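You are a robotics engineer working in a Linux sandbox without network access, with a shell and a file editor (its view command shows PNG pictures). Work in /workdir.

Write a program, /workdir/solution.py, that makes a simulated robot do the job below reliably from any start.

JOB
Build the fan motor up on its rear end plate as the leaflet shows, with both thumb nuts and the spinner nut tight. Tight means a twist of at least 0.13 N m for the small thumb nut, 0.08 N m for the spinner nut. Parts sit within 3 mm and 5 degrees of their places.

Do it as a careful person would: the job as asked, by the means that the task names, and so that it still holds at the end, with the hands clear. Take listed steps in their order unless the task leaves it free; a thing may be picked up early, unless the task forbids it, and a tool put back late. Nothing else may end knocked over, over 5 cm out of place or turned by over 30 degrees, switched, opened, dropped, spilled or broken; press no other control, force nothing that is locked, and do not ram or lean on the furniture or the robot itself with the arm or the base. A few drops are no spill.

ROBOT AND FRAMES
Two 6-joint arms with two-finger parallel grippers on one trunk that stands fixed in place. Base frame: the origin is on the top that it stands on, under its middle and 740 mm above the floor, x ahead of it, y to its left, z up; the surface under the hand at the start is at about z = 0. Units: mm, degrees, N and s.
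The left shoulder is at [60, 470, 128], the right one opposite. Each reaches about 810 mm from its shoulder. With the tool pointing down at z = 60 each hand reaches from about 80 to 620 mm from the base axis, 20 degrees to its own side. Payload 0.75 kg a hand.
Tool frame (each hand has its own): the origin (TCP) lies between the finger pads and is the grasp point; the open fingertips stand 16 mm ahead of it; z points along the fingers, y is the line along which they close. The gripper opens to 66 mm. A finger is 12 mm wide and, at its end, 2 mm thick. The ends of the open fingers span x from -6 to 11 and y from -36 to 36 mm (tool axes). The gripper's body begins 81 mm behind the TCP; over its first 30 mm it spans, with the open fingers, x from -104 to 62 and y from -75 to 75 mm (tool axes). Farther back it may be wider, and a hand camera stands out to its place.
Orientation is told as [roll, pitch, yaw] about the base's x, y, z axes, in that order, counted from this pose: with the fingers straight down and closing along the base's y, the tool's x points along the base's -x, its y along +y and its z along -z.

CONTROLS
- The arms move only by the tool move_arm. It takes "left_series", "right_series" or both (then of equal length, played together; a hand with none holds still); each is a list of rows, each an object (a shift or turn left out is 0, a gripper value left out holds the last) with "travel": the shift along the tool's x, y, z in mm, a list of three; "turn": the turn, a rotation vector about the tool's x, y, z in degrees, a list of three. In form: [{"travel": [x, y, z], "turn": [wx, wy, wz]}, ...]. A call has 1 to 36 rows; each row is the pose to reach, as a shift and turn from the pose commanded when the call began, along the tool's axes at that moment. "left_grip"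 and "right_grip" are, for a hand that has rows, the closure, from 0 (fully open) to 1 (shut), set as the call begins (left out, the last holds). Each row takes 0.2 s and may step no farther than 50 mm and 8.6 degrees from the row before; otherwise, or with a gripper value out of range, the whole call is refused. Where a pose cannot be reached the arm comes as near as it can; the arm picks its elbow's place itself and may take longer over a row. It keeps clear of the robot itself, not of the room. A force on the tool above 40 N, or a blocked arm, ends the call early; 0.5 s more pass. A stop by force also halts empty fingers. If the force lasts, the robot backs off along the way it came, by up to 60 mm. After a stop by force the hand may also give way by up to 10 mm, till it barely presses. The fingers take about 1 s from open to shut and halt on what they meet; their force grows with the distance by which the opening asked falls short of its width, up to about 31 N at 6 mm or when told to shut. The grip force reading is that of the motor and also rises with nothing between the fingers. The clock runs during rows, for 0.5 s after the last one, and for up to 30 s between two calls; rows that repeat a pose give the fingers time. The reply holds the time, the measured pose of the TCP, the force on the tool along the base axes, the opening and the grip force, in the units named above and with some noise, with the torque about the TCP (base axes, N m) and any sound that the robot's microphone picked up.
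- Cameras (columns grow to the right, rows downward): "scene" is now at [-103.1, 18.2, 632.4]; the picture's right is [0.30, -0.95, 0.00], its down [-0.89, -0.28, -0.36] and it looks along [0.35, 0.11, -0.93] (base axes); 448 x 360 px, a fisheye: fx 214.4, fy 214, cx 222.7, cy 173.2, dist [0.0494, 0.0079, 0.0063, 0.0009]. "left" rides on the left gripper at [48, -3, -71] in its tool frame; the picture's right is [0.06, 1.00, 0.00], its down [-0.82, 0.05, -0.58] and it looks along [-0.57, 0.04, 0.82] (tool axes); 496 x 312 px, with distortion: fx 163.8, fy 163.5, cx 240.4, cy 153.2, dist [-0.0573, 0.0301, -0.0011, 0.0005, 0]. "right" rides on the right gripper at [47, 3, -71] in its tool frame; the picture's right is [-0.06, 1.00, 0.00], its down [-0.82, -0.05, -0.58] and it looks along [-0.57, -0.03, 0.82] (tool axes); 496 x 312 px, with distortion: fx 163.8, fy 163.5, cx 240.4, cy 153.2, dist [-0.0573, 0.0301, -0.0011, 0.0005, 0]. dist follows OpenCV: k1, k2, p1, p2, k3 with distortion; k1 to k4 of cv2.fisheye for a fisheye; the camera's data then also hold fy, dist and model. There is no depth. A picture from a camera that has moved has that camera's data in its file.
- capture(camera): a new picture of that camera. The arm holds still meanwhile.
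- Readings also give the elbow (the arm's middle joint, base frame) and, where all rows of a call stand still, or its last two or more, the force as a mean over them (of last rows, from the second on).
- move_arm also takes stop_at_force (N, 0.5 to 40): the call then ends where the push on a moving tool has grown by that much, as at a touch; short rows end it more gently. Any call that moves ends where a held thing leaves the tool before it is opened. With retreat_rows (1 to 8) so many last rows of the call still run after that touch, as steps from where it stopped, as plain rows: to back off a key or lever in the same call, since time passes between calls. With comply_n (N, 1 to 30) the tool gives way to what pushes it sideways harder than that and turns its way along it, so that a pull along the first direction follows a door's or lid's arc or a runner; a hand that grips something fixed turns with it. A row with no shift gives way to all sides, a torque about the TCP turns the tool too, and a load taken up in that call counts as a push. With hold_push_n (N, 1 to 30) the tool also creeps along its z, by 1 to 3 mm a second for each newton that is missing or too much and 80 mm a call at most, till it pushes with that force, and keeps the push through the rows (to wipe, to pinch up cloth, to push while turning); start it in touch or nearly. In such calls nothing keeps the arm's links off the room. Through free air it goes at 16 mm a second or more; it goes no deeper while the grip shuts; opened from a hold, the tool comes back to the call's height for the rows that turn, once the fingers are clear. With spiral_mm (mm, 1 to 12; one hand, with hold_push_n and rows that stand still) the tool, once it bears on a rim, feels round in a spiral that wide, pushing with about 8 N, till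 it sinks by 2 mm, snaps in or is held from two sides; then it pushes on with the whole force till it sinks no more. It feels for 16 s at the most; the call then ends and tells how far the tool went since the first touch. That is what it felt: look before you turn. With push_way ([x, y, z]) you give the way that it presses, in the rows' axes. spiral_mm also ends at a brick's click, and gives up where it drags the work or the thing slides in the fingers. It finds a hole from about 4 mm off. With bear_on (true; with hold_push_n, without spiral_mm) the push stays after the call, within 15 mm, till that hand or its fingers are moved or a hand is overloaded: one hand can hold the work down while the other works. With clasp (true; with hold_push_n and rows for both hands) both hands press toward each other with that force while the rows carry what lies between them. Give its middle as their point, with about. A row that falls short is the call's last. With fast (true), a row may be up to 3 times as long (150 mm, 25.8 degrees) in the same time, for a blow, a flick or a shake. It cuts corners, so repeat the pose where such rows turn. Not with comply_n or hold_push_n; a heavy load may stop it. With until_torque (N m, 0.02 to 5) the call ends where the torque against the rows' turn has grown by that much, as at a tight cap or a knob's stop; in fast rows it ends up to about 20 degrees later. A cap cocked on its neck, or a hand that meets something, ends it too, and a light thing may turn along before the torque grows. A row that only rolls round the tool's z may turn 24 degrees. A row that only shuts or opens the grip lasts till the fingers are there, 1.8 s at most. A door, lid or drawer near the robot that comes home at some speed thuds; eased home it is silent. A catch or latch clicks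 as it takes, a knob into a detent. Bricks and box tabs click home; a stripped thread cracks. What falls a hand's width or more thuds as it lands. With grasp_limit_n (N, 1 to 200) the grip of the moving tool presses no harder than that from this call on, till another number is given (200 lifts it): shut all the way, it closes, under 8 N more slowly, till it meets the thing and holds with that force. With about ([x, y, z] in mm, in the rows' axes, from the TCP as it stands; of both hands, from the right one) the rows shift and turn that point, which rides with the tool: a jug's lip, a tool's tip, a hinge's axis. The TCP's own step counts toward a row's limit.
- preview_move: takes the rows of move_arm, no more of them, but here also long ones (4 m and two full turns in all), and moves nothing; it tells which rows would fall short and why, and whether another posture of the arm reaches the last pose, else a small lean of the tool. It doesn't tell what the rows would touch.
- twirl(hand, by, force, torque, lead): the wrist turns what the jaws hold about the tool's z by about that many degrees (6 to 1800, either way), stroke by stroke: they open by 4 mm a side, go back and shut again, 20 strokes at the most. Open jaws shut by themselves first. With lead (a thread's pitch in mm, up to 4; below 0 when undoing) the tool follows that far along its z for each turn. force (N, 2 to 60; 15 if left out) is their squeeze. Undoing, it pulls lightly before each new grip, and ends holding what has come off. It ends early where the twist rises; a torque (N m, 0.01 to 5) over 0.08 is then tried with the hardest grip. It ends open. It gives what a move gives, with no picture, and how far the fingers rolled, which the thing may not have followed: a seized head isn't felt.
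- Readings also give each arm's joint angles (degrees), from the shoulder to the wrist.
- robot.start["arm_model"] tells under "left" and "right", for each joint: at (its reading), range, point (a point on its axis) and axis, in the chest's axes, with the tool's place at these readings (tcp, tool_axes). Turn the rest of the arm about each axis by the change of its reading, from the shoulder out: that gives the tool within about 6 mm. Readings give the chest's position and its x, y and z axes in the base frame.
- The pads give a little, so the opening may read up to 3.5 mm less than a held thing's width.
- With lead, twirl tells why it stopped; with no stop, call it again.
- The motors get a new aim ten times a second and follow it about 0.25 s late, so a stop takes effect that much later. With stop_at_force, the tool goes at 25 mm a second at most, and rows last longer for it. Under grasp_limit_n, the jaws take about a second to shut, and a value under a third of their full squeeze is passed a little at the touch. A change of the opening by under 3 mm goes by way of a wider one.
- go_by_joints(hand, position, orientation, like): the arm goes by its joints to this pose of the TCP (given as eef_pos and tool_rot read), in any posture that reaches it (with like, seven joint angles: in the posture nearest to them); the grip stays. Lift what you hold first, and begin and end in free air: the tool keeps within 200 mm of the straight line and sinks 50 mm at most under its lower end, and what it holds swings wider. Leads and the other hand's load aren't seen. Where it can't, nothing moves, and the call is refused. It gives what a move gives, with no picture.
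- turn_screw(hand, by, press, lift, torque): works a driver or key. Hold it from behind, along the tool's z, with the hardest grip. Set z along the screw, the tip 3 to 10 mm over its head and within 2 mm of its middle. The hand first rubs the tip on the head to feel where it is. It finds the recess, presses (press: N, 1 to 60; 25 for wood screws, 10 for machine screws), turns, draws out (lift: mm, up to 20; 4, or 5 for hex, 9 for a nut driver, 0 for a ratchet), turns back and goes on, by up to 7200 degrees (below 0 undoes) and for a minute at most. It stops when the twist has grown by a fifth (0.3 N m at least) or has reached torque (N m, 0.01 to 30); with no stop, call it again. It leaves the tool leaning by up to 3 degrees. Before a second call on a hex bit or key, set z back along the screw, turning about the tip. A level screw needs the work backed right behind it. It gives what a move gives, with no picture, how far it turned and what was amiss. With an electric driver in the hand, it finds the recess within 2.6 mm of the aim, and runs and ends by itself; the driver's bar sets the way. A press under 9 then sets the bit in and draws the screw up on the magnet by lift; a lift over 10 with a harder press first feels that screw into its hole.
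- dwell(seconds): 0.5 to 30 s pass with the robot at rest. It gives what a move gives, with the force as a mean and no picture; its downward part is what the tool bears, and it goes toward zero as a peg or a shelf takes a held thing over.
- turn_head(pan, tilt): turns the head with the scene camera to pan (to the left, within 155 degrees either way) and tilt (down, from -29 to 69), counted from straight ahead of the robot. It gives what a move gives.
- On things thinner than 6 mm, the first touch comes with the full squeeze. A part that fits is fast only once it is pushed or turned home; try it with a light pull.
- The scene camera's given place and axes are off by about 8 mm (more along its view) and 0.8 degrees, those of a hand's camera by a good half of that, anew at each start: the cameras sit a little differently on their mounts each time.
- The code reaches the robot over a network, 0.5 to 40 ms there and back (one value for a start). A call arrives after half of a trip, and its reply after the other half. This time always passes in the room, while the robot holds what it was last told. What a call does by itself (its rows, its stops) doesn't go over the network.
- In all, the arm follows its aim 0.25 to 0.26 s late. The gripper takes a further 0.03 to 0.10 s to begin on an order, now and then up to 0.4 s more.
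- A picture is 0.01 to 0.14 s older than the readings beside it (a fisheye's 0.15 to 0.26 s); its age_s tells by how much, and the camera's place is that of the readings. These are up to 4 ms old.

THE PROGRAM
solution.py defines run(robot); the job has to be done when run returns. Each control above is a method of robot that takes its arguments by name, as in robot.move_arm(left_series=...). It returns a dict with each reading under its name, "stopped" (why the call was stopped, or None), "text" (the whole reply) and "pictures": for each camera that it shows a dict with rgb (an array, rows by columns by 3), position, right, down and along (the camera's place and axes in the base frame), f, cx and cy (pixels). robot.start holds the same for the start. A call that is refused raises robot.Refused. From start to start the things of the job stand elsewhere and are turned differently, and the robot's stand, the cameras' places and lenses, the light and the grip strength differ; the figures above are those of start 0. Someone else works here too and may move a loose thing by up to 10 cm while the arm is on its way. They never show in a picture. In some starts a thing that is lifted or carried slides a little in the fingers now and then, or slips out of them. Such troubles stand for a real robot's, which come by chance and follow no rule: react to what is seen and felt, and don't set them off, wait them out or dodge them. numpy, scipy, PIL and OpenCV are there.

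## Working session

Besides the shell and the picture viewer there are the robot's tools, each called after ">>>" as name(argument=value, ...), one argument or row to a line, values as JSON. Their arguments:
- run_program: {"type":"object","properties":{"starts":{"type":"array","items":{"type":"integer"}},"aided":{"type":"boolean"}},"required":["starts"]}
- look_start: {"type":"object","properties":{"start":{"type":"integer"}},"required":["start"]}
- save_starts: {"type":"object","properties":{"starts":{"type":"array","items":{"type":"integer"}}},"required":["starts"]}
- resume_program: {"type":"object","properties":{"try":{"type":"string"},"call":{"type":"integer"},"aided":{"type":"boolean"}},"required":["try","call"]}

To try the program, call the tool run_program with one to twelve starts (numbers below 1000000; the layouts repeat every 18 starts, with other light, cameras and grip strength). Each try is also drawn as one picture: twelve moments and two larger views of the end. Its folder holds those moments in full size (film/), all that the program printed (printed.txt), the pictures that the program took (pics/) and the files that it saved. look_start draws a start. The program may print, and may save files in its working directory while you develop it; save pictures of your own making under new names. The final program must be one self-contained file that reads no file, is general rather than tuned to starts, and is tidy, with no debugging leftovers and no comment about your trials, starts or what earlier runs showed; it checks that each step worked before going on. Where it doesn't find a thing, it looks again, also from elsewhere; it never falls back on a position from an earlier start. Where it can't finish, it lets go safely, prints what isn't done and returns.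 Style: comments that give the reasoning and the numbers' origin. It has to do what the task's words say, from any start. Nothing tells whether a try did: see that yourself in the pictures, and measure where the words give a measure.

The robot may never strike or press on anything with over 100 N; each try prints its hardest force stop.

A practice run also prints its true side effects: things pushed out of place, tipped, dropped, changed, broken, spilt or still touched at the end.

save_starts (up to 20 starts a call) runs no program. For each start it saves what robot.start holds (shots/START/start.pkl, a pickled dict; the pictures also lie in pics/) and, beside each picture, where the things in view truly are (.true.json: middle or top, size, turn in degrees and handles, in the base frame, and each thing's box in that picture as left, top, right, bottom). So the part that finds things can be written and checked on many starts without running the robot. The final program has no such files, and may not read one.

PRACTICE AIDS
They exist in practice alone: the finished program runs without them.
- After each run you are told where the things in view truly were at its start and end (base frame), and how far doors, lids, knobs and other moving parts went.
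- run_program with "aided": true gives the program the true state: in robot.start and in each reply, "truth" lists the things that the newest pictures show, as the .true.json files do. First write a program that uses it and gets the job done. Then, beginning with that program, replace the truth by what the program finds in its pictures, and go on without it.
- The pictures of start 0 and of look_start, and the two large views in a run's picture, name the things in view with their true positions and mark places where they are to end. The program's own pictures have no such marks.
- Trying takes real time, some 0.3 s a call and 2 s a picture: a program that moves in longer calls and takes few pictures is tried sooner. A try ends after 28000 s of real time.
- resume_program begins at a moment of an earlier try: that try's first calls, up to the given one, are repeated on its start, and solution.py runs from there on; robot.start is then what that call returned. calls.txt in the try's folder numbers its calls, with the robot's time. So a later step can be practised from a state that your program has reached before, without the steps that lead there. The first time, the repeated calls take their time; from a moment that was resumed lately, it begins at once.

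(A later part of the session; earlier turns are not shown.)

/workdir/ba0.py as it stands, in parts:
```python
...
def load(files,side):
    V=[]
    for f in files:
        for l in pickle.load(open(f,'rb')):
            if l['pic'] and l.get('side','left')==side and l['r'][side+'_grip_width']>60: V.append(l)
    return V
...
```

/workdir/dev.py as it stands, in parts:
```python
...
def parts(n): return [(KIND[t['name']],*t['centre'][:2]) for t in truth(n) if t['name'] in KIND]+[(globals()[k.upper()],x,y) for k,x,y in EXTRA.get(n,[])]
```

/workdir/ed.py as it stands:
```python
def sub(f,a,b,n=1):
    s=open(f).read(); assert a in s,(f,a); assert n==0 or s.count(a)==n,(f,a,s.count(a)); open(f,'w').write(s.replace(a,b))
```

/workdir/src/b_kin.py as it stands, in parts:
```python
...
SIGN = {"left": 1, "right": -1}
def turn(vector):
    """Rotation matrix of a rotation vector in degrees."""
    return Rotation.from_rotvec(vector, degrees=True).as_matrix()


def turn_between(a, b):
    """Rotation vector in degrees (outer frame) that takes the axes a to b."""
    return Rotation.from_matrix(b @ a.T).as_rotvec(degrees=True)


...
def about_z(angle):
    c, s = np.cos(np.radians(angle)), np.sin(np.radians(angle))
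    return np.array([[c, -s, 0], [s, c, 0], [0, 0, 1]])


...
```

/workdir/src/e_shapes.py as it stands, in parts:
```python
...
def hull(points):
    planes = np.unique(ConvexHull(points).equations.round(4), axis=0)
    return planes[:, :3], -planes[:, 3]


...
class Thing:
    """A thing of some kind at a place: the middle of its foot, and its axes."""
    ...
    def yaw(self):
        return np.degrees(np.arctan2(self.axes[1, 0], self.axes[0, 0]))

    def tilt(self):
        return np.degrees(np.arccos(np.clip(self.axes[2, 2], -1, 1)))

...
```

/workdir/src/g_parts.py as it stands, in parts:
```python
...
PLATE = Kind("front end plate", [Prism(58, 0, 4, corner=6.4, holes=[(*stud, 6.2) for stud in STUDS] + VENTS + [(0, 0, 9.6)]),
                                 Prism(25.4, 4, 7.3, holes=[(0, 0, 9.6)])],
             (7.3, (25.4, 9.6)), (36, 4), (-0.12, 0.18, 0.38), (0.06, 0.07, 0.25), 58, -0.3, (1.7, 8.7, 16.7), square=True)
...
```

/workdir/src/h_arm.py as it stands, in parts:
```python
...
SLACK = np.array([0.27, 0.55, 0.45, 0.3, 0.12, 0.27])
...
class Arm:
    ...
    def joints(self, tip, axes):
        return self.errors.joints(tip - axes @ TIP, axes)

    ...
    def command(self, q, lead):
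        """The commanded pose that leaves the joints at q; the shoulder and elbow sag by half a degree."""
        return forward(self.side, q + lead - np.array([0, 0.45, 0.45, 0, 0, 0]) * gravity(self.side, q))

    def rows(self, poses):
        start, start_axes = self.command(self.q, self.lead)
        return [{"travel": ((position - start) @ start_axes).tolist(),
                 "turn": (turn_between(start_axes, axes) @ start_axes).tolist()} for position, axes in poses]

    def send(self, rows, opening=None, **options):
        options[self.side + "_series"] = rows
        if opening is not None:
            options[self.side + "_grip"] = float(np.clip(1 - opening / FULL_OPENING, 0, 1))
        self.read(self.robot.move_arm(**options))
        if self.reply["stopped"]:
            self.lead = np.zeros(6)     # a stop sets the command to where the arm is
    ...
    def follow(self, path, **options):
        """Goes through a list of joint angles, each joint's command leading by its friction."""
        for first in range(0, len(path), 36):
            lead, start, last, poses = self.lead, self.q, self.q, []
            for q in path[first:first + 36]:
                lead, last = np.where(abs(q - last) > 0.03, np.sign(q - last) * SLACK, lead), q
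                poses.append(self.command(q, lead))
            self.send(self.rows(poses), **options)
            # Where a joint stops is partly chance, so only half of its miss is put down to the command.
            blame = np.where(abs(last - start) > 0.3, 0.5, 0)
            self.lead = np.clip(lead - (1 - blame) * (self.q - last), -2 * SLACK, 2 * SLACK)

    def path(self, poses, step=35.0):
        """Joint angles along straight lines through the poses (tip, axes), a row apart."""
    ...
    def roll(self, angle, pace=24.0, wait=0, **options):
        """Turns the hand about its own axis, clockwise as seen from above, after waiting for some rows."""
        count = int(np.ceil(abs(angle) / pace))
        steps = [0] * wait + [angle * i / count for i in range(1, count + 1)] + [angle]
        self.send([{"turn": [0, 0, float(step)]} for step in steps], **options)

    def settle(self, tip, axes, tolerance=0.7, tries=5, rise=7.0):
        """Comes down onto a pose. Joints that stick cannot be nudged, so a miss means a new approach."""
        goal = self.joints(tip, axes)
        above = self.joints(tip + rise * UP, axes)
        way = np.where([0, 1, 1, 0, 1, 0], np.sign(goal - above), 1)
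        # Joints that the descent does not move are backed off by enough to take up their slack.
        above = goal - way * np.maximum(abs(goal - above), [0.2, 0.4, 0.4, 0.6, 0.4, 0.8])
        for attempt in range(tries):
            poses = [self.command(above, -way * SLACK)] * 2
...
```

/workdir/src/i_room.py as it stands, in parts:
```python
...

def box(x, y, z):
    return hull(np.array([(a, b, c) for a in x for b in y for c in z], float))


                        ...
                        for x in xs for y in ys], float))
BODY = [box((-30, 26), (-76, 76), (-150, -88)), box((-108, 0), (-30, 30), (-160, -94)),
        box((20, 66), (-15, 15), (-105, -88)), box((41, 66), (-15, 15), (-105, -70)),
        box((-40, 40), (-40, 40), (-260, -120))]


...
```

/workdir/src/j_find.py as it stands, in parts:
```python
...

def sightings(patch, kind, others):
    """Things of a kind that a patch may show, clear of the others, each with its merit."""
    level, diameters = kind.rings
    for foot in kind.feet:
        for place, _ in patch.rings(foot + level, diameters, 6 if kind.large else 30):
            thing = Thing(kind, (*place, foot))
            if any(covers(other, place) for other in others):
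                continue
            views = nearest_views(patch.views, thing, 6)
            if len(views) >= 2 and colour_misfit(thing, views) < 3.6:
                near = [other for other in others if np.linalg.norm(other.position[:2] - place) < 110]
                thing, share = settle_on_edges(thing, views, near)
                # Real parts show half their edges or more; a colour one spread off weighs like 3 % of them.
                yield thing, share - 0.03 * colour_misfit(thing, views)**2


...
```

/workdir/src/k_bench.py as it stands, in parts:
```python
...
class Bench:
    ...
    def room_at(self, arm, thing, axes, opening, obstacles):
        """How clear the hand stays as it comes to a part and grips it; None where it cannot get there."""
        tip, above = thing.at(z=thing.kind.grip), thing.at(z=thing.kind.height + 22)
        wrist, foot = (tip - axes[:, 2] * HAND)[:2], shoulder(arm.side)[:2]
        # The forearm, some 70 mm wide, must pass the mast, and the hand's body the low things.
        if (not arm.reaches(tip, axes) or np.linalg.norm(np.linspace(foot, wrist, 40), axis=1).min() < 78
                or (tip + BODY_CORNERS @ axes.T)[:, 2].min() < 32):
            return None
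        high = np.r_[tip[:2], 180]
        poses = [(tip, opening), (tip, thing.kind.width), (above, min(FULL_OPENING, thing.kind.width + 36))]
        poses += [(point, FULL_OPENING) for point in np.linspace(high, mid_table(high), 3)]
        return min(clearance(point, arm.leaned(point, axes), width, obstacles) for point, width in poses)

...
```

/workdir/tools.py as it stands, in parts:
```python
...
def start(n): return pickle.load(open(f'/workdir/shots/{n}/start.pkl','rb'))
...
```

```bash
cd /workdir && cat runs/020_start1/printed.txt | cut -c1-260 | tail -45; echo; grep -n -A14 "^nut" runs/015_start1/printed.txt | cut -c1-900 | head -70
```

```text
foot-goal [-0.65 -0.48  4.61]
press tip [307.17  83.   136.05] rot [-0.61 -0.46] F [3.6, -5.4, 3.9] w 29.0 31.3 t 253.6 
foot-goal [-0.38 -1.04  0.03]
seated in hand [-0.89  0.58 16.79] moved [0.09 0.06 0.02] tilt [-0.    0.34 -0.  ] share 0.61

spinner [111.49  -9.05   0.16] 0.0003065534447055842 score 0.64 share 0.77
shut tip [112.01  -6.83   2.95] rot [ 0.11 -0.05] F [0.6, 0.7, 3.5] w 22.9 30.8 t 273.4 
lifted tip [111.74  -6.71  21.68] rot [0.31 0.05] F [0.7, -0.3, -3.0] w 22.9 30.9 t 274.9 
held in hand [-2.24  0.11  2.74] moved [-0.02 -0.34 -0.05] tilt [0.01 0.42 0.  ] share 0.63
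[ 37.69  14.95 112.49  87.5   58.04  55.42]
over in hand [-1.96  0.14  2.84] moved [0.28 0.03 0.1 ] tilt [ 0.04 -0.68 -0.  ] share 0.51
foot [-0.11 -0.56  4.22]
spinner on tip [308.71  79.93 150.3 ] rot [-0.37  0.  ] F [2.2, -2.2, 9.8] w 22.9 30.9 t 297.5 
on q5 143 tcp [  0.41  -0.32 120.02] m -0.05 |  rotor -171 z21 peller 166 z118 er nut 145 z147 
free push3 q5 48 tcp [ -0.64   0.44 120.06] m 0.09 |  rotor 154 z21 peller 132 z118 er nut 50 z147 
free push3 q5 -48 tcp [ -0.58   0.13 119.74] m 0.06 |  rotor 153 z21 peller 130 z116 er nut -47 z147 
free push3 q5 -144 tcp [ -0.48   0.16 119.55] m 0.14 |  rotor 140 z21 peller 118 z117 er nut -142 z146 
rev q5 143 tcp [ -0.55   0.13 120.13] m -0.06 |  rotor 142 z21 peller 120 z118 er nut 145 z147 
free push3 q5 48 tcp [ -0.34   0.11 119.92] m 0.12 |  rotor 134 z21 peller 112 z118 er nut 50 z147 
free push3 q5 -48 tcp [ -0.46   0.   119.62] m 0.1 |  rotor 126 z21 peller 104 z117 er nut -46 z147 
free push3 q5 -144 tcp [ -0.76   0.32 119.23] m 0.1 |  rotor 95 z21 peller 73 z117 er nut -142 z146 
gap -96.46525916635878
blocked q5 -144 tcp [ -0.76   0.32 119.23] m 0.1 |  rotor 95 z21 peller 73 z117 er nut -142 z146 
[ 51.09  19.95 110.03 107.29  40.24  47.48] [ 0.77 -0.19  1.6 ]
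rev q5 143 tcp [ -0.34   0.93 119.82] m -0.05 |  rotor 97 z21 peller 76 z118 er nut 145 z147 
b0 q5 48 tcp [ -0.12   0.18 119.7 ] m 0.08 |  rotor 96 z21 peller 75 z118 er nut 50 z147 
b0 q5 -48 tcp [ -0.77   0.59 119.43] m 0.07 |  rotor 92 z21 peller 71 z118 er nut -46 z146 
b0 q5 -144 tcp [ -0.47   0.52 119.13] m 0.1 |  rotor 88 z21 peller 68 z116 er nut -142 z146 
b1 q5 48 tcp [ -0.93   0.85 113.28] m 0.05 |  rotor 54 z21 peller 60 z116 er nut 122 z146 
b1 q5 -48 tcp [  0.12   0.86 113.26] m 0.11 |  rotor 51 z21 peller 59 z116 er nut 26 z146 
b1 q5 -144 tcp [ -0.18  -0.   113.05] m 0.08 |  rotor 39 z21 peller 51 z115 er nut -69 z146 
b2 q5 -144 tcp [ -0.24   0.93 111.88] m 0.11 |  rotor 7 z21 peller 47 z115 er nut 4 z145 
b3 q5 -144 tcp [ -0.87   1.3  111.21] m 0.09 |  rotor -20 z21 peller 42 z116 er nut 78 z144 
b4 q5 -144 tcp [  1.4   -1.77 110.62] m 0.19 |  rotor -40 z21 peller 28 z116 er nut 150 z144 
b5 q5 -144 tcp [ -1.83  -0.14 101.18] m 0.09 |  rotor -8 z18 peller 72 z98 er nut -150 z140 
b6 q5 -144 tcp [ -1.77  -0.24 102.57] m 0.11 |  rotor 28 z20 peller -115 z101 er nut -110 z140 
b7 q5 -144 tcp [  0.9    1.12 101.75] m 0.11 |  rotor 32 z19 peller -66 z102 er nut -106 z140 
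b8 q5 -144 tcp [ -2.44  -2.12 104.32] m 0.06 |  rotor 33 z19 peller -27 z106 er nut -11 z140 
b9 q5 -144 tcp [  0.99   0.89 102.24] m 0.09 |  rotor 57 z19 collar -47 z107 peller 89 z106 er nut 59 z141 
b10 q5 -144 tcp [  1.52   1.36 102.75] m 0.1 |  rotor 55 z19 peller 66 z103 er nut 1 z140 
b11 q5 -144 tcp [ -3.61  -0.98 102.18] m 0.08 |  rotor 58 z19 collar -19 z107 peller 127 z101 er nut 53 z140 
b12 q5 -144 tcp [ -0.73  -0.4  101.66] m 0.09 |  rotor 56 z20 peller -77 z102 er nut 52 z142 
b13 q5 -144 tcp [  0.4    2.06 102.39] m 0.08 |  rotor 84 z19 collar 113 z107 peller -57 z102 er nut 22 z140 
tighten 200 24.0 1.9:0.04 5.2:0.03 8.2:0.07 11.0:0.10 14.1:0.10 17.2:0.07 20.2:0.07 23.3:0.11 26.2:0.07 28.9:0.08 32.2:0.07 35.1:0.07 38.2:0.12 41.2:0.10 44.1:0.09 47.0:0.07 50.3:0.09 53.3:0.00 56.3:0.11 59.2:0.04 62.3:0.06 65.1:0.05 67.9:0.05 71.0:0.10 73.6:0
end q5 55 tcp [ 12.57  12.82 103.82] m 0.1 |  rotor 68 z20 peller -67 z109 er nut -128 z142 

169:nut [235.09  24.85   0.79] -0.0006822898183840379 score 0.69 share 0.69
170-shut tip [237.11  26.63   4.06] rot [ 0.14 -0.06] F [2.5, 2.2, 1.7] w 15.8 30.6 t 553.7 
171-lifted tip [232.04  26.01  20.47] rot [0.65 0.42] F [1.9, 0.3, -3.3] w 15.8 31.0 t 555.2 
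172-held in hand [0.13 0.15 3.28] moved [-0.05  0.15  0.02] tilt [-0.27  1.06  0.02] share 0.55
173-over in hand [0.74 0.53 3.29] moved [0.61 0.38 0.01] tilt [ 0.11  1.91 -0.03] share 0.49
174-foot [ 0.27 -0.38  4.85]
175:nut on tip [331.75  59.61  99.44] rot [ 0.16 -0.1 ] F [0.5, 0.3, 7.6] w 15.8 30.8 t 565.9 
176-0 w 14.5 off [ -0.73   2.33 -10.35] [3.2, -3.5, 5.3] t 571.8 
177-8 w 16.5 off [-0.34  0.86 -2.39] [-1.0, 2.6, 0.1] t 628.6 
178-16 w 16.5 off [ 0.06 -0.08 -1.44] [2.0, -4.5, 2.3] t 677.5 
179-24 w 16.4 off [ 0.42 -2.33 -2.2 ] [-1.1, -0.4, -0.2] t 734.4 
180-32 w 15.6 off [ 0.12 -0.63  0.84] [2.0, -5.1, 1.1] t 784.7 
181-40 w 16.1 off [ 0.01  0.08 -1.54] [2.0, -6.8, 0.5] t 835.8 
182-48 w 16.3 off [-0.06  0.3   1.29] [-0.2, -1.1, 0.1] t 886.0 
183-56 w 16.5 off [-0.01  0.07 -0.33] [1.6, -4.7, -0.6] t 937.3 
184-0:68 m0.15 1:67 m0.06 2:67 m0.07 3:67 m0.09 4:67 m0.09 5:67 m0.09 6:68 m0.05 7:67 m0.06 8:67 m0.07 9:68 m0.07 10:67 m0.09 11:68 m0.08 12:67 m0.11 13:67 m0.10 14:68 m0.09 15:67 m0.09 16:67 m0.05 17:68 m0.10 18:67 m0.10 19:68 m0.05 20:67 m0.10 21:67 m0.09 22:67 m0.13 23:67 m0.04 24:67 m0.08 25:67 m0.08 26:68 m0.07 27:67 m0.08 28:67 m0.08 29:67 m0.10 30:67 m0.10 31:67 m0.04 32:67 m0.07 33:68 m0.07 34:67 m0.06 35:67 m0.12 36:67 m0.11 37:67 m0.12 38:67 m0.11 39:67 m0.11 40:67 m0.11 41:67 m0.09 42:67 m0.08 43:68 m0.12 44:67 m0.11 45:67 m0.11 46:67 m0.13 47:67 m0.08 48:67 m0.04 49:67 m0.07 50:67 m0.07 51:67 m0.10 52:67 m0.12 53:67 m0.08 54:67 m0.05 55:68 m0.15 56:67 m0.14 57:68 m0.07 58:67 m0.03 59:67 m0.13
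185-tighten 200 30.8 2.6:0.13 5.5:0.15 8.5:0.15 12.0:0.14 14.7:0.12 17.6:0.12 20.8:0.16 23.5:0.15 26.7:0.15 29.3:0.16 32.6:0.15 35.8:0.18 38.9:0.20 41.3:0.21 44.6:0.24 47.3:0.23 50.3:0.26 53.5:0.22 56.3:0.26 59.8:0.24
186-
187:nut [ 219.25 -115.52    0.97] 0.00036805386062028773 score 0.53 share 0.65
188-shut tip [ 218.19 -116.01    5.35] rot [-0.13  0.07] F [0.9, 1.3, 3.9] w 15.9 31.0 t 1008.8 
189-lifted tip [ 217.24 -116.52   25.33] rot [-0.01  0.13] F [0.2, -0.4, -3.4] w 15.9 30.5 t 1010.3 
190-held in hand [-0.55  0.38  4.4 ] moved [0.51 0.38 0.03] tilt [ 0.42  2.55 -0.07] share 0.49
191-down tip [175.82  -4.76   5.38] rot [0.36 0.23] F [0.5, 0.5, 5.2] w 15.9 30.9 t 1020.5 
192-foot [175.74  -4.06   0.99] tilt 2.2874089376759175
193-
194:nut [175.78  -4.01   0.77] -0.0007930586629167213 score 0.70 share 0.68
195-shut tip [176.03  -4.34   7.78] rot [0.18 0.1 ] F [1.3, 0.4, 2.7] w 15.7 31.2 t 1051.4 
196-lifted tip [173.35  -5.27  25.67] rot [0.24 0.18] F [-0.4, -1.0, -3.6] w 15.7 30.9 t 1052.9 
197-held in hand [-1.31  0.46  7.06] moved [-1.7   0.46  0.04] tilt [-0.64 -5.57 -0.2 ] share 0.50
198-over in hand [-1.58  0.56  7.09] moved [-0.26  0.09  0.03] tilt [ 0.31 -1.55  0.16] share 0.35
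199-foot [-1.86 -0.77  3.16]
200:nut on tip [282.29 105.08 105.91] rot [-0.25  0.08] F [-0.2, 0.6, 10.0] w 15.7 30.9 t 1067.6 
201-0 w 5.7 off [-0.5   0.61 -5.51] [-2.3, 1.2, 4.0] t 1074.4 
202-8 w 5.7 off [-1.38  4.85 -2.45] [1.6, -1.3, 1.5] t 1132.5 
203-15 w 5.7 off [-2.02  5.92 -2.16] [1.5, -2.1, 0.1] t 1186.5 stopped in row 4 (left hand): the held thing left the tool; the commanded pose is now the measured one
204-0:67 m0.15 1:67 m0.12 2:67 m0.15 3:67 m0.15 4:67 m0.17 5:67 m0.15 6:67 m0.09 7:68 m0.10 8:67 m0.08 9:67 m0.16 10:67 m0.14 11:67 m0.15 12:67 m0.15 13:67 m0.14 14:67 m0.08 15:66 m-0.10
205-tighten 15 16.1 2.3:0.15 5.1:0.16 8.2:0.11 11.1:0.16 14.2:0.12 17.5:0.14 20.5:0.09 23.3:0.13 26.4:0.12 29.5:0.11 32.4:0.10 35.3:0.17 38.6:0.11 41.5:0.14 44.6:0.15 47.3:0.13 50.5:0.08 53.6:0.11 56.4:0.12 59.2:0.13
206-
207-collar [ 183.38 -144.88    0.92] 0.00010876260111890636 score 0.65 share 0.82
208-shut tip [ 183.23 -144.73    2.7 ] rot [-0.06  0.03] F [0.7, 1.5, 5.8] w 16.9 30.9 t 1238.6 
209-lifted tip [ 182.79 -144.8    23.93] rot [-0.13  0.1 ] F [0.1, 0.5, -3.0] w 16.9 30.5 t 1240.1 
210-held in hand [-0.34  0.19  1.85] moved [-0.18  0.19  0.06] tilt [-0.14 -1.61 -0.01] share 0.75
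211-down tip [175.12  -5.81   2.88] rot [0.14 0.23] F [0.5, 0.4, 5.2] w 16.9 30.7 t 1250.3 
212-foot [175.11  -5.42   1.03] tilt 1.699417645551568
213-
214-collar [174.84  -6.25   1.05] -1.3802052258352872e-05 score 0.70 share 0.85
```

```bash
cd /workdir && grep -n -A40 "^spinner" runs/015_start1/printed.txt | cut -c1-1200 | head -60; ls runs/015_start1 runs/015_start1/film; tail -5 runs/015_start1/calls.txt | cut -c1-300; ls v | tail -30
```

```text
245:spinner [112.45  -4.28   1.06] 0.0004843738390377559 score 0.67 share 0.72
246-shut tip [112.7   -3.16   4.59] rot [ 0.22 -0.03] F [0.5, 2.5, 2.9] w 23.1 30.9 t 1379.0 
247-lifted tip [112.68  -4.37  22.73] rot [ 0.01 -0.  ] F [0.1, -1.0, -3.2] w 23.1 31.6 t 1380.5 
248-held in hand [-1.51  0.44  3.57] moved [-0.38  0.44  0.05] tilt [ 0.3   1.96 -0.02] share 0.71
249-over in hand [-1.57  0.37  3.6 ] moved [-0.06 -0.08  0.02] tilt [-0.14 -3.35 -0.03] share 0.60
250-foot [-0.05  0.35  5.17]
251:spinner on tip [307.77  82.91 151.62] rot [-0.12 -0.39] F [0.8, -0.9, 11.1] w 23.1 31.0 t 1391.8 
252-[  0.73  -1.09 117.23]
253-0 w 23.1 off [ 1.26  0.65 -6.34] [1.4, -4.8, 4.6] t 1398.5 
254-0:68 m0.11 1:67 m0.03 2:67 m0.07 3:67 m0.04 4:67 m0.10 5:68 m0.03
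255-0 w 23.2 off [ 0.75  0.2  -1.79] [-0.8, -1.2, -0.5] t 1442.3 
256-0:67 m0.09 1:68 m0.06 2:67 m0.11 3:68 m0.10 4:68 m0.07 5:68 m0.08
257-0 w 23.4 off [-0.27  0.73 -0.11] [2.0, -4.7, 0.3] t 1486.6 
258-0:67 m0.08 1:67 m0.07 2:67 m0.04 3:68 m0.09 4:67 m0.05 5:67 m0.06
runs/015_start1:
calls.txt
film
film.png
log.pkl
pics
printed.txt
solution.py

runs/015_start1/film:
00_0s.png
01_52s.png
02_91s.png
03_149s.png
04_237s.png
05_365s.png
06_512s.png
07_704s.png
08_867s.png
09_1071s.png
10_1256s.png
11_1526s.png
948 1522.8 s capture
949 1522.8 s capture
950 1524.1 s move_arm
951 1525.7 s move_arm
952 1525.7 s capture
a.png
all0.png
all1.png
b.png
r0.png
s1.png
```

```bash
cd /workdir && cat runs/016_start1/printed.txt | cut -c1-400 | tail -30; echo; cat runs/019_start1/printed.txt | cut -c1-300 | tail -32
```

```text
down tip [148.95  54.45  21.64] rot [-0.44  0.11] F [-0.3, -4.6, 1.0] w 28.6 30.9 t 200.0 
foot [148.53  53.75   6.39] tilt 2.215685312721677

impeller [148.55  52.88   6.46] 0.0021475573611550755 score 0.62 share 0.49
shut tip [147.83  53.1   23.88] rot [0.01 0.11] F [1.7, -2.4, 5.2] w 28.7 31.7 t 215.3 
lifted tip [147.81  53.85  43.38] rot [0.07 0.04] F [0.5, -1.4, -4.0] w 28.7 31.0 t 216.9 
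held in hand [-0.35  0.63 17.41] moved [ 0.35  0.18 -0.  ] tilt [ 0.13  0.3  -0.03] share 0.35
over in hand [-0.31  1.16 17.42] moved [0.04 0.52 0.  ] tilt [-0.35 -0.38 -0.01] share 0.36
foot [0.63 0.31 2.66]
press tip [307.49  81.22 154.94] rot [-0.75 -0.43] F [2.0, -5.2, 3.6] w 28.7 30.7 t 229.1 
foot-goal [-0.12 -1.95 17.73]
press tip [307.32  81.2  153.92] rot [-0.83 -0.49] F [3.8, -4.7, 4.4] w 28.7 30.9 t 231.2 
foot-goal [-0.27 -2.   16.71]
spiral tip [305.61  78.87 136.97] rot [-1.82 -0.57] F [-0.3, -2.1, 4.1] w 28.7 30.7 t 236.1 stopped in row 2 (left hand): it sank and bears again, or is held from two sides; the commanded pose is now the measured one
foot-goal [-1.95 -4.63 -0.23]
seated in hand [-0.52  1.41 17.42] moved [-0.17  0.77  0.01] tilt [-0.14  0.07  0.01] share 0.48

spinner [111.01  -6.83   1.2 ] 0.0003627401460013981 score 0.66 share 0.75
shut tip [109.95  -3.95   4.26] rot [0.04 0.17] F [0.1, 2.5, 2.2] w 22.6 30.7 t 253.9 
lifted tip [112.24  -4.27  22.11] rot [-0.02 -0.42] F [0.2, 0.2, -2.3] w 22.6 31.4 t 255.4 
held in hand [-2.92  0.54  3.07] moved [-0.04  0.09  0.01] tilt [-0.03 -0.16  0.  ] share 0.60
over in hand [-2.88  0.44  3.11] moved [ 0.04 -0.1   0.04] tilt [ 0.04 -0.37  0.02] share 0.49
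foot [-0.36 -0.18  5.03]
spinner on tip [309.01  78.14 151.69] rot [-0.47  0.14] F [2.0, -3.0, 10.5] w 22.8 31.1 t 266.9 
[  0.14  -2.15 117.76]
gap -76.24535952517049
[  39.65   18.26   98.6    70.61   58.11 -106.96]
block tip [319.73  36.41 124.08] rot [59.93 15.03] F [-4.2, -7.5, 0.7] w 0.4 21.7 t 273.6 
0 144 m -0.06 tip [  2.55   5.55 120.68] z 112.22 RF [-0.8, 0.4, 0.5] t 276.6 stopped in row 8 (left hand): the torque grew by the amount asked; the commanded pose is now the measured one
tighten 200 31.0 2.6:0.06 5.3:0.07 8.4:0.03 11.3:0.07 14.6:0.07 17.5:0.06 20.7:0.04 23.5:0.07 26.8:0.08 29.7:0.11 32.4:0.04 35.5:0.10 38.4:0.06 41.6:0.12 44.3:0.06 47.7:0.06 50.6:0.07 53.3:0.06 56.3:0.08 59.4:0.05 62.3:0.07 65.6:0.07 68.5:0.12 71.4:0.13 74.4:0.09 77.7:0.09 80.3:0.05 83.3:0.11 86.6:0.07 89.4:0.09 92.3:0.08 95.7:0.06 98.2:0.04 101.6:0.06 104.5:0.08 107.7:0.10 110.3:0.07 113.6:0.08 1

spinner [111.03  -8.89   0.15] 0.00014636365918655524 score 0.66 share 0.75
shut tip [109.91  -6.03   2.18] rot [0.24 0.24] F [0.3, 2.5, 2.9] w 22.8 31.1 t 226.3 
lifted tip [112.56  -5.63  20.03] rot [ 0.17 -0.56] F [0.6, 0.0, -3.3] w 22.8 30.8 t 227.9 
held in hand [-3.19  0.23  1.94] moved [-0.32 -0.22 -0.08] tilt [-0.    0.41 -0.01] share 0.57
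gap -72.58564397787548
blocked q5 142 tcp [  1.28   3.   162.83] m -0.13 |  rotor -172 z21 collar 144 z110 peller 167 z117 er nut 145 z191 
over in hand [-3.14  0.28  1.96] moved [0.05 0.05 0.02] tilt [-0.   -0.16  0.01] share 0.59
foot [-0.78 -0.3   4.7 ]
spinner on tip [308.41  78.74 149.18] rot [-0.38 -0.21] F [1.2, -2.0, 9.6] w 22.8 30.8 t 255.8 
on q5 143 tcp [  0.1   -1.51 118.9 ] m -0.05 |  rotor -172 z21 collar 146 z109 peller 169 z117 er nut 146 z147 
b0 q5 48 tcp [  0.02  -0.98 118.61] m 0.09 |  rotor 174 z21 collar 142 z110 peller 169 z118 er nut 51 z147 
b0 q5 -44 tcp [ 35.24  26.41 116.2 ] m 1.93 |  rotor 163 z18 collar 127 z105 peller 147 z88 er nut -38 z137 
b0 q5 -144 tcp [ -0.35  -0.36 120.4 ] m 0.11 |  rotor 157 z21 collar 121 z110 peller 166 z119 er nut -137 z146 
b1 q5 48 tcp [  2.11  -1.26 101.29] m 0.04 |  rotor 148 z19 collar 122 z107 peller -173 z99 er nut 169 z142 
b1 q5 -45 tcp [45.45 25.94 94.81] m 1.7 |  rotor 149 z19 collar 134 z108 peller -143 z105 er nut 175 z145 
b1 q5 -144 tcp [27.83 12.72 90.97] m 0.15 |  rotor 148 z20 collar 131 z108 peller -110 z113 er nut -177 z145 
b2 q5 49 tcp [ 11.32 -11.73 103.66] m 0.53 |  rotor 174 z21 collar 165 z99 peller -68 z73 er nut -177 z129 
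b2 q5 -39 tcp [44.85 18.6  95.72] m -0.05 |  rotor 136 z19 collar 109 z107 peller -139 z101 er nut 147 z143 stopped in row 5 (left hand): the held thing left the tool; the commanded pose is now the measured one
b2 q5 -133 tcp [49.51  7.99 86.8 ] m 0.15 |  rotor 134 z20 collar 95 z109 peller -174 z113 er nut 145 z145 
b3 q5 -144 tcp [52.25 12.88 76.87] m 0.1 |  rotor 133 z19 collar 93 z107 peller -177 z103 er nut 120 z142 
b4 q5 -143 tcp [58.62 18.19 76.75] m 0.12 |  rotor 135 z19 peller 148 z106 er nut 35 z142 
b5 q5 -144 tcp [54.24 15.17 76.07] m 0.09 |  rotor 90 z19 collar 27 z108 peller 96 z104 er nut -35 z142 
b6 q5 -143 tcp [49.71 12.72 74.99] m 0.06 |  rotor 66 z19 collar -10 z108 peller 42 z107 er nut -81 z142 
b7 q5 -143 tcp [52.15 13.33 76.07] m 0.17 |  rotor 46 z19 collar -58 z107 peller -11 z101 er nut -124 z140 
b8 q5 -144 tcp [51.89 13.64 75.09] m 0.13 |  rotor 32 z19 collar -108 z107 peller -82 z103 er nut -168 z141 
b9 q5 -144 tcp [51.05 13.99 76.31] m 0.11 |  rotor 22 z20 collar -164 z107 peller -155 z104 er nut 154 z140 
b10 q5 -144 tcp [51.48 13.55 75.8 ] m 0.13 |  rotor 4 z19 collar 142 z107 peller 133 z102 er nut 114 z141 
b11 q5 -144 tcp [52.17 13.11 75.36] m 0.11 |  rotor -1 z19 collar 94 z107 peller 62 z100 er nut 79 z140 
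b12 q5 -144 tcp [51.68 14.42 75.4 ] m 0.12 |  rotor -18 z18 collar 43 z107 peller -10 z100 er nut 34 z140 
b13 q5 -144 tcp [51.99 11.93 76.87] m 0.08 |  rotor -25 z18 collar -9 z107 peller -83 z103 er nut -1 z140 
tighten 200 24.2 2.1:0.12 5.0:0.12 7.6:0.16 11.0:0.09 13.8:0.14 17.0:0.09 20.0:0.08 23.0:0.06 25.9:0.06 29.2:0.05 32.4:0.01 34.9:0.03 38.1:0.02 41.2:0.02 44.1:-0.01 47.5:-0.05 50.2:-0.01 53.3:0.03 56.5:0.03 59.2:0.06 62.3:0.03 65.2:0.02 68.1:0.09 71.0:0.10 74.3:0.09 77.4:0.11 80.3:0.13 83.0:0.10 86.
end q5 55 tcp [55.51 17.7  74.61] m 0.11 |  rotor -35 z20 collar -78 z107 peller 166 z105 er nut -45 z142 
```

```bash
cd /workdir && ls runs/020_start1/pics | head -20; ls runs/020_start1/pics | wc -l; grep -c capture runs/020_start1/calls.txt; head -12 runs/020_start1/calls.txt | cut -c1-200; cat runs/020_start1/pics/$(ls runs/020_start1/pics | grep json | sed -n 5p) | head -c 900; echo; df -h /workdir | tail -1; du -sh runs; python - <<'E'
import pickle
s=pickle.load(open('shots/0/start.pkl','rb'))
print(s.keys()); print(s['pictures']['left'].keys()); print(s['text'][:1500])
E
```

```text
000_left.json
000_left.png
000_right.json
000_right.png
000_scene.json
000_scene.png
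002_left.json
002_left.png
013_left.json
013_left.png
016_left.json
016_left.png
019_left.json
019_left.png
023_left.json
023_left.png
025_left.json
025_left.png
036_left.json
036_left.png
158
76
1 3.2 s move_arm
2 3.2 s capture
3 4.5 s move_arm
4 6.4 s move_arm
5 8.3 s move_arm
6 9.5 s move_arm
7 11.4 s move_arm
8 13.3 s move_arm
9 14.3 s move_arm
10 15.8 s move_arm
11 15.8 s capture
12 20.6 s move_arm
{"position": [209.4, 178.9, 128.5], "right": [-0.1664, 0.9854, -0.0351], "down": [0.7875, 0.1543, 0.5966], "along": [0.5934, 0.0716, -0.8017], "f": 163.8, "cx": 240.4, "cy": 153.2, "fy": 163.5, "dist": [-0.0573, 0.0301, -0.0011, 0.0005, 0], "model": "radial", "age_s": 0.038}
/dev/vda        252G  2.3G   79G   3% /
821M	runs
dict_keys(['stopped', 'text', 'time', 'left_eef_pos', 'left_tool_rot', 'left_force', 'left_moment', 'left_grip_width', 'left_grip_force', 'left_joint angles', 'left_elbow', 'right_eef_pos', 'right_tool_rot', 'right_force', 'right_moment', 'right_grip_width', 'right_grip_force', 'right_joint angles', 'right_elbow', 'chest position', 'chest axes', 'head pan, tilt', 'pictures', 'arm_model'])
dict_keys(['position', 'right', 'down', 'along', 'f', 'cx', 'cy', 'fy', 'dist', 'model', 'age_s', 'rgb'])
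time: 0.0
left_eef_pos: [329.1, 333.1, 253.2]
left_tool_rot: [0.5, 0.9, -0.2]
left_force: [0.5, 0.5, 0.2]
left_moment: [0.02, 0.0, -0.05]
left_grip_width: 65.8
left_grip_force: 0.0
left_joint angles: [27.0, -10.1, 0.0, 96.4, -0.1, 94.7, 26.8]
left_elbow: [67.8, 466.1, 431.7]
right_eef_pos: [286.4, -26.0, 250.3]
right_tool_rot: [-1.1, 0.6, 0.5]
right_force: [-0.4, -0.5, -0.5]
right_moment: [0.02, 0.0, -0.01]
right_grip_width: 66.0
right_grip_force: 0.0
right_joint angles: [63.0, 36.4, 0.0, 31.0, 0.0, 114.0, 62.4]
right_elbow: [162.5, -270.1, 332.4]
chest position: [-0.0, -0.1, 128.0]
chest axes: [[1.0, 0.0, 0.0], [0.0, 1.0, 0.0], [0.0, 0.0, 1.0]]
head pan, tilt: [17.7, 68.8]
```

```bash
cd /workdir && python - <<'E'
from ed import sub
# ---- arm
f='src/h_arm.py'
sub(f,'''        start, start_axes = self.command(self.q, self.lead)
        return [{"travel": ((position - start) @ start_axes).tolist(),
                 "turn": (turn_between(start_axes, axes) @ start_axes).tolist()} for position, axes in poses]
''','''        start, start_axes = self.command(self.q, self.lead)
        rows = [np.zeros(6)]
        for position, axes in poses:
            row = np.r_[(position - start) @ start_axes, turn_between(start_axes, axes) @ start_axes]
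            # A row may step 50 mm and 8.6 degrees at most.
            far = np.linalg.norm(row[:3] - rows[-1][:3]) / 49
            wide = np.linalg.norm(turn_between(turn(rows[-1][3:]), turn(row[3:]))) / 8.4
            rows += list(np.linspace(rows[-1], row, int(max(far, wide)) + 2)[1:])
        return [{"travel": row[:3].tolist(), "turn": row[3:].tolist()} for row in rows[1:]]
''')
sub(f,'''        for first in range(0, len(path), 36):
            lead, start, last, poses = self.lead, self.q, self.q, []
            for q in path[first:first + 36]:
''','''        # 26 rows turn by less than half a circle, so their rotation vectors do not flip.
        for first in range(0, len(path), 26):
            lead, start, last, poses = self.lead, self.q, self.q, []
            for q in path[first:first + 26]:
''')
sub(f,'''        """Turns the hand about its own axis, clockwise as seen from above, after waiting for some rows."""
        count = int(np.ceil(abs(angle) / pace))
        steps = [0] * wait + [angle * i / count for i in range(1, count + 1)] + [angle]
        self.send([{"turn": [0, 0, float(step)]} for step in steps], **options)
''','''        """Turns the hand about its own axis, clockwise as seen from above, after waiting for some rows.

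        Returns the torque against the turn, with the wrist's friction in it."""
        count, before = int(abs(angle) / pace) + 1, self.q
        steps = [0] * wait + [angle * i / count for i in range(1, count + 1)] + [angle]
        self.send([{"turn": [0, 0, float(step)]} for step in steps], **options)
        if not self.reply["stopped"]:
            self.lead = np.r_[(self.lead + before - self.q)[:5], np.sign(self.q - before)[5] * SLACK[5]]
        return self.reply[self.side + "_moment"][2]

    def roll_to(self, axes, **options):
        self.roll(SIGN[self.side] * (self.q - self.joints(self.tip, axes))[5], **options)
''')
# ---- room
f='src/i_room.py'
sub(f,'''def box(x, y, z):
    return hull(np.array([(a, b, c) for a in x for b in y for c in z], float))
''','''def box(x, y, z):
    return np.array([(a, b, c) for a in x for b in y for c in z], float)
''')
sub(f,'''BODY = [box((-30, 26), (-76, 76), (-150, -88)), box((-108, 0), (-30, 30), (-160, -94)),
        box((20, 66), (-15, 15), (-105, -88)), box((41, 66), (-15, 15), (-105, -70)),
        box((-40, 40), (-40, 40), (-260, -120))]
''','''BODY_CORNERS = np.array([box((-30, 26), (-76, 76), (-150, -88)), box((-108, 0), (-30, 30), (-160, -94)),
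                         box((20, 66), (-15, 15), (-105, -88)), box((41, 66), (-15, 15), (-105, -70)),
                         box((-40, 40), (-40, 40), (-260, -120))])
BODY = [hull(corners) for corners in BODY_CORNERS]
''')
sub('src/k_bench.py','(tip + BODY_CORNERS @ axes.T)[:, 2].min() < 32','(tip + BODY_CORNERS @ axes.T)[..., 2].min() < 32')
# ---- find
f='src/j_find.py'
sub(f,'''def sightings(patch''','''def levelled(thing):
    """A part put exactly level at the height of what it lies on, unless it lies aslant or on other parts."""
    foot = min(thing.kind.feet, key=lambda foot: abs(foot - thing.position[2]))
    if thing.kind is PLATE and (thing.tilt() > 2.5 or foot > min(PLATE.feet)):
        return thing
    return Thing(thing.kind, (*thing.position[:2], foot), about_z(thing.yaw()))


def sightings(patch''')
E
grep -n "roll\|SIGN" src/h_arm.py | head -20
```

```text
24:        roll, pitch, yaw = reply[self.side + "_tool_rot"]
25:        self.q = inverse(self.side, np.array(reply[self.side + "_eef_pos"]), tool_axes(yaw, pitch, roll))
94:                rolled = (self.joints(next_tip, next_axes) - self.joints(tip, axes))[5] * SIGN[self.side]
95:                if rolled * turning[2] < 0:
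113:    def roll(self, angle, pace=24.0, wait=0, **options):
124:    def roll_to(self, axes, **options):
125:        self.roll(SIGN[self.side] * (self.q - self.joints(self.tip, axes))[5], **options)
```

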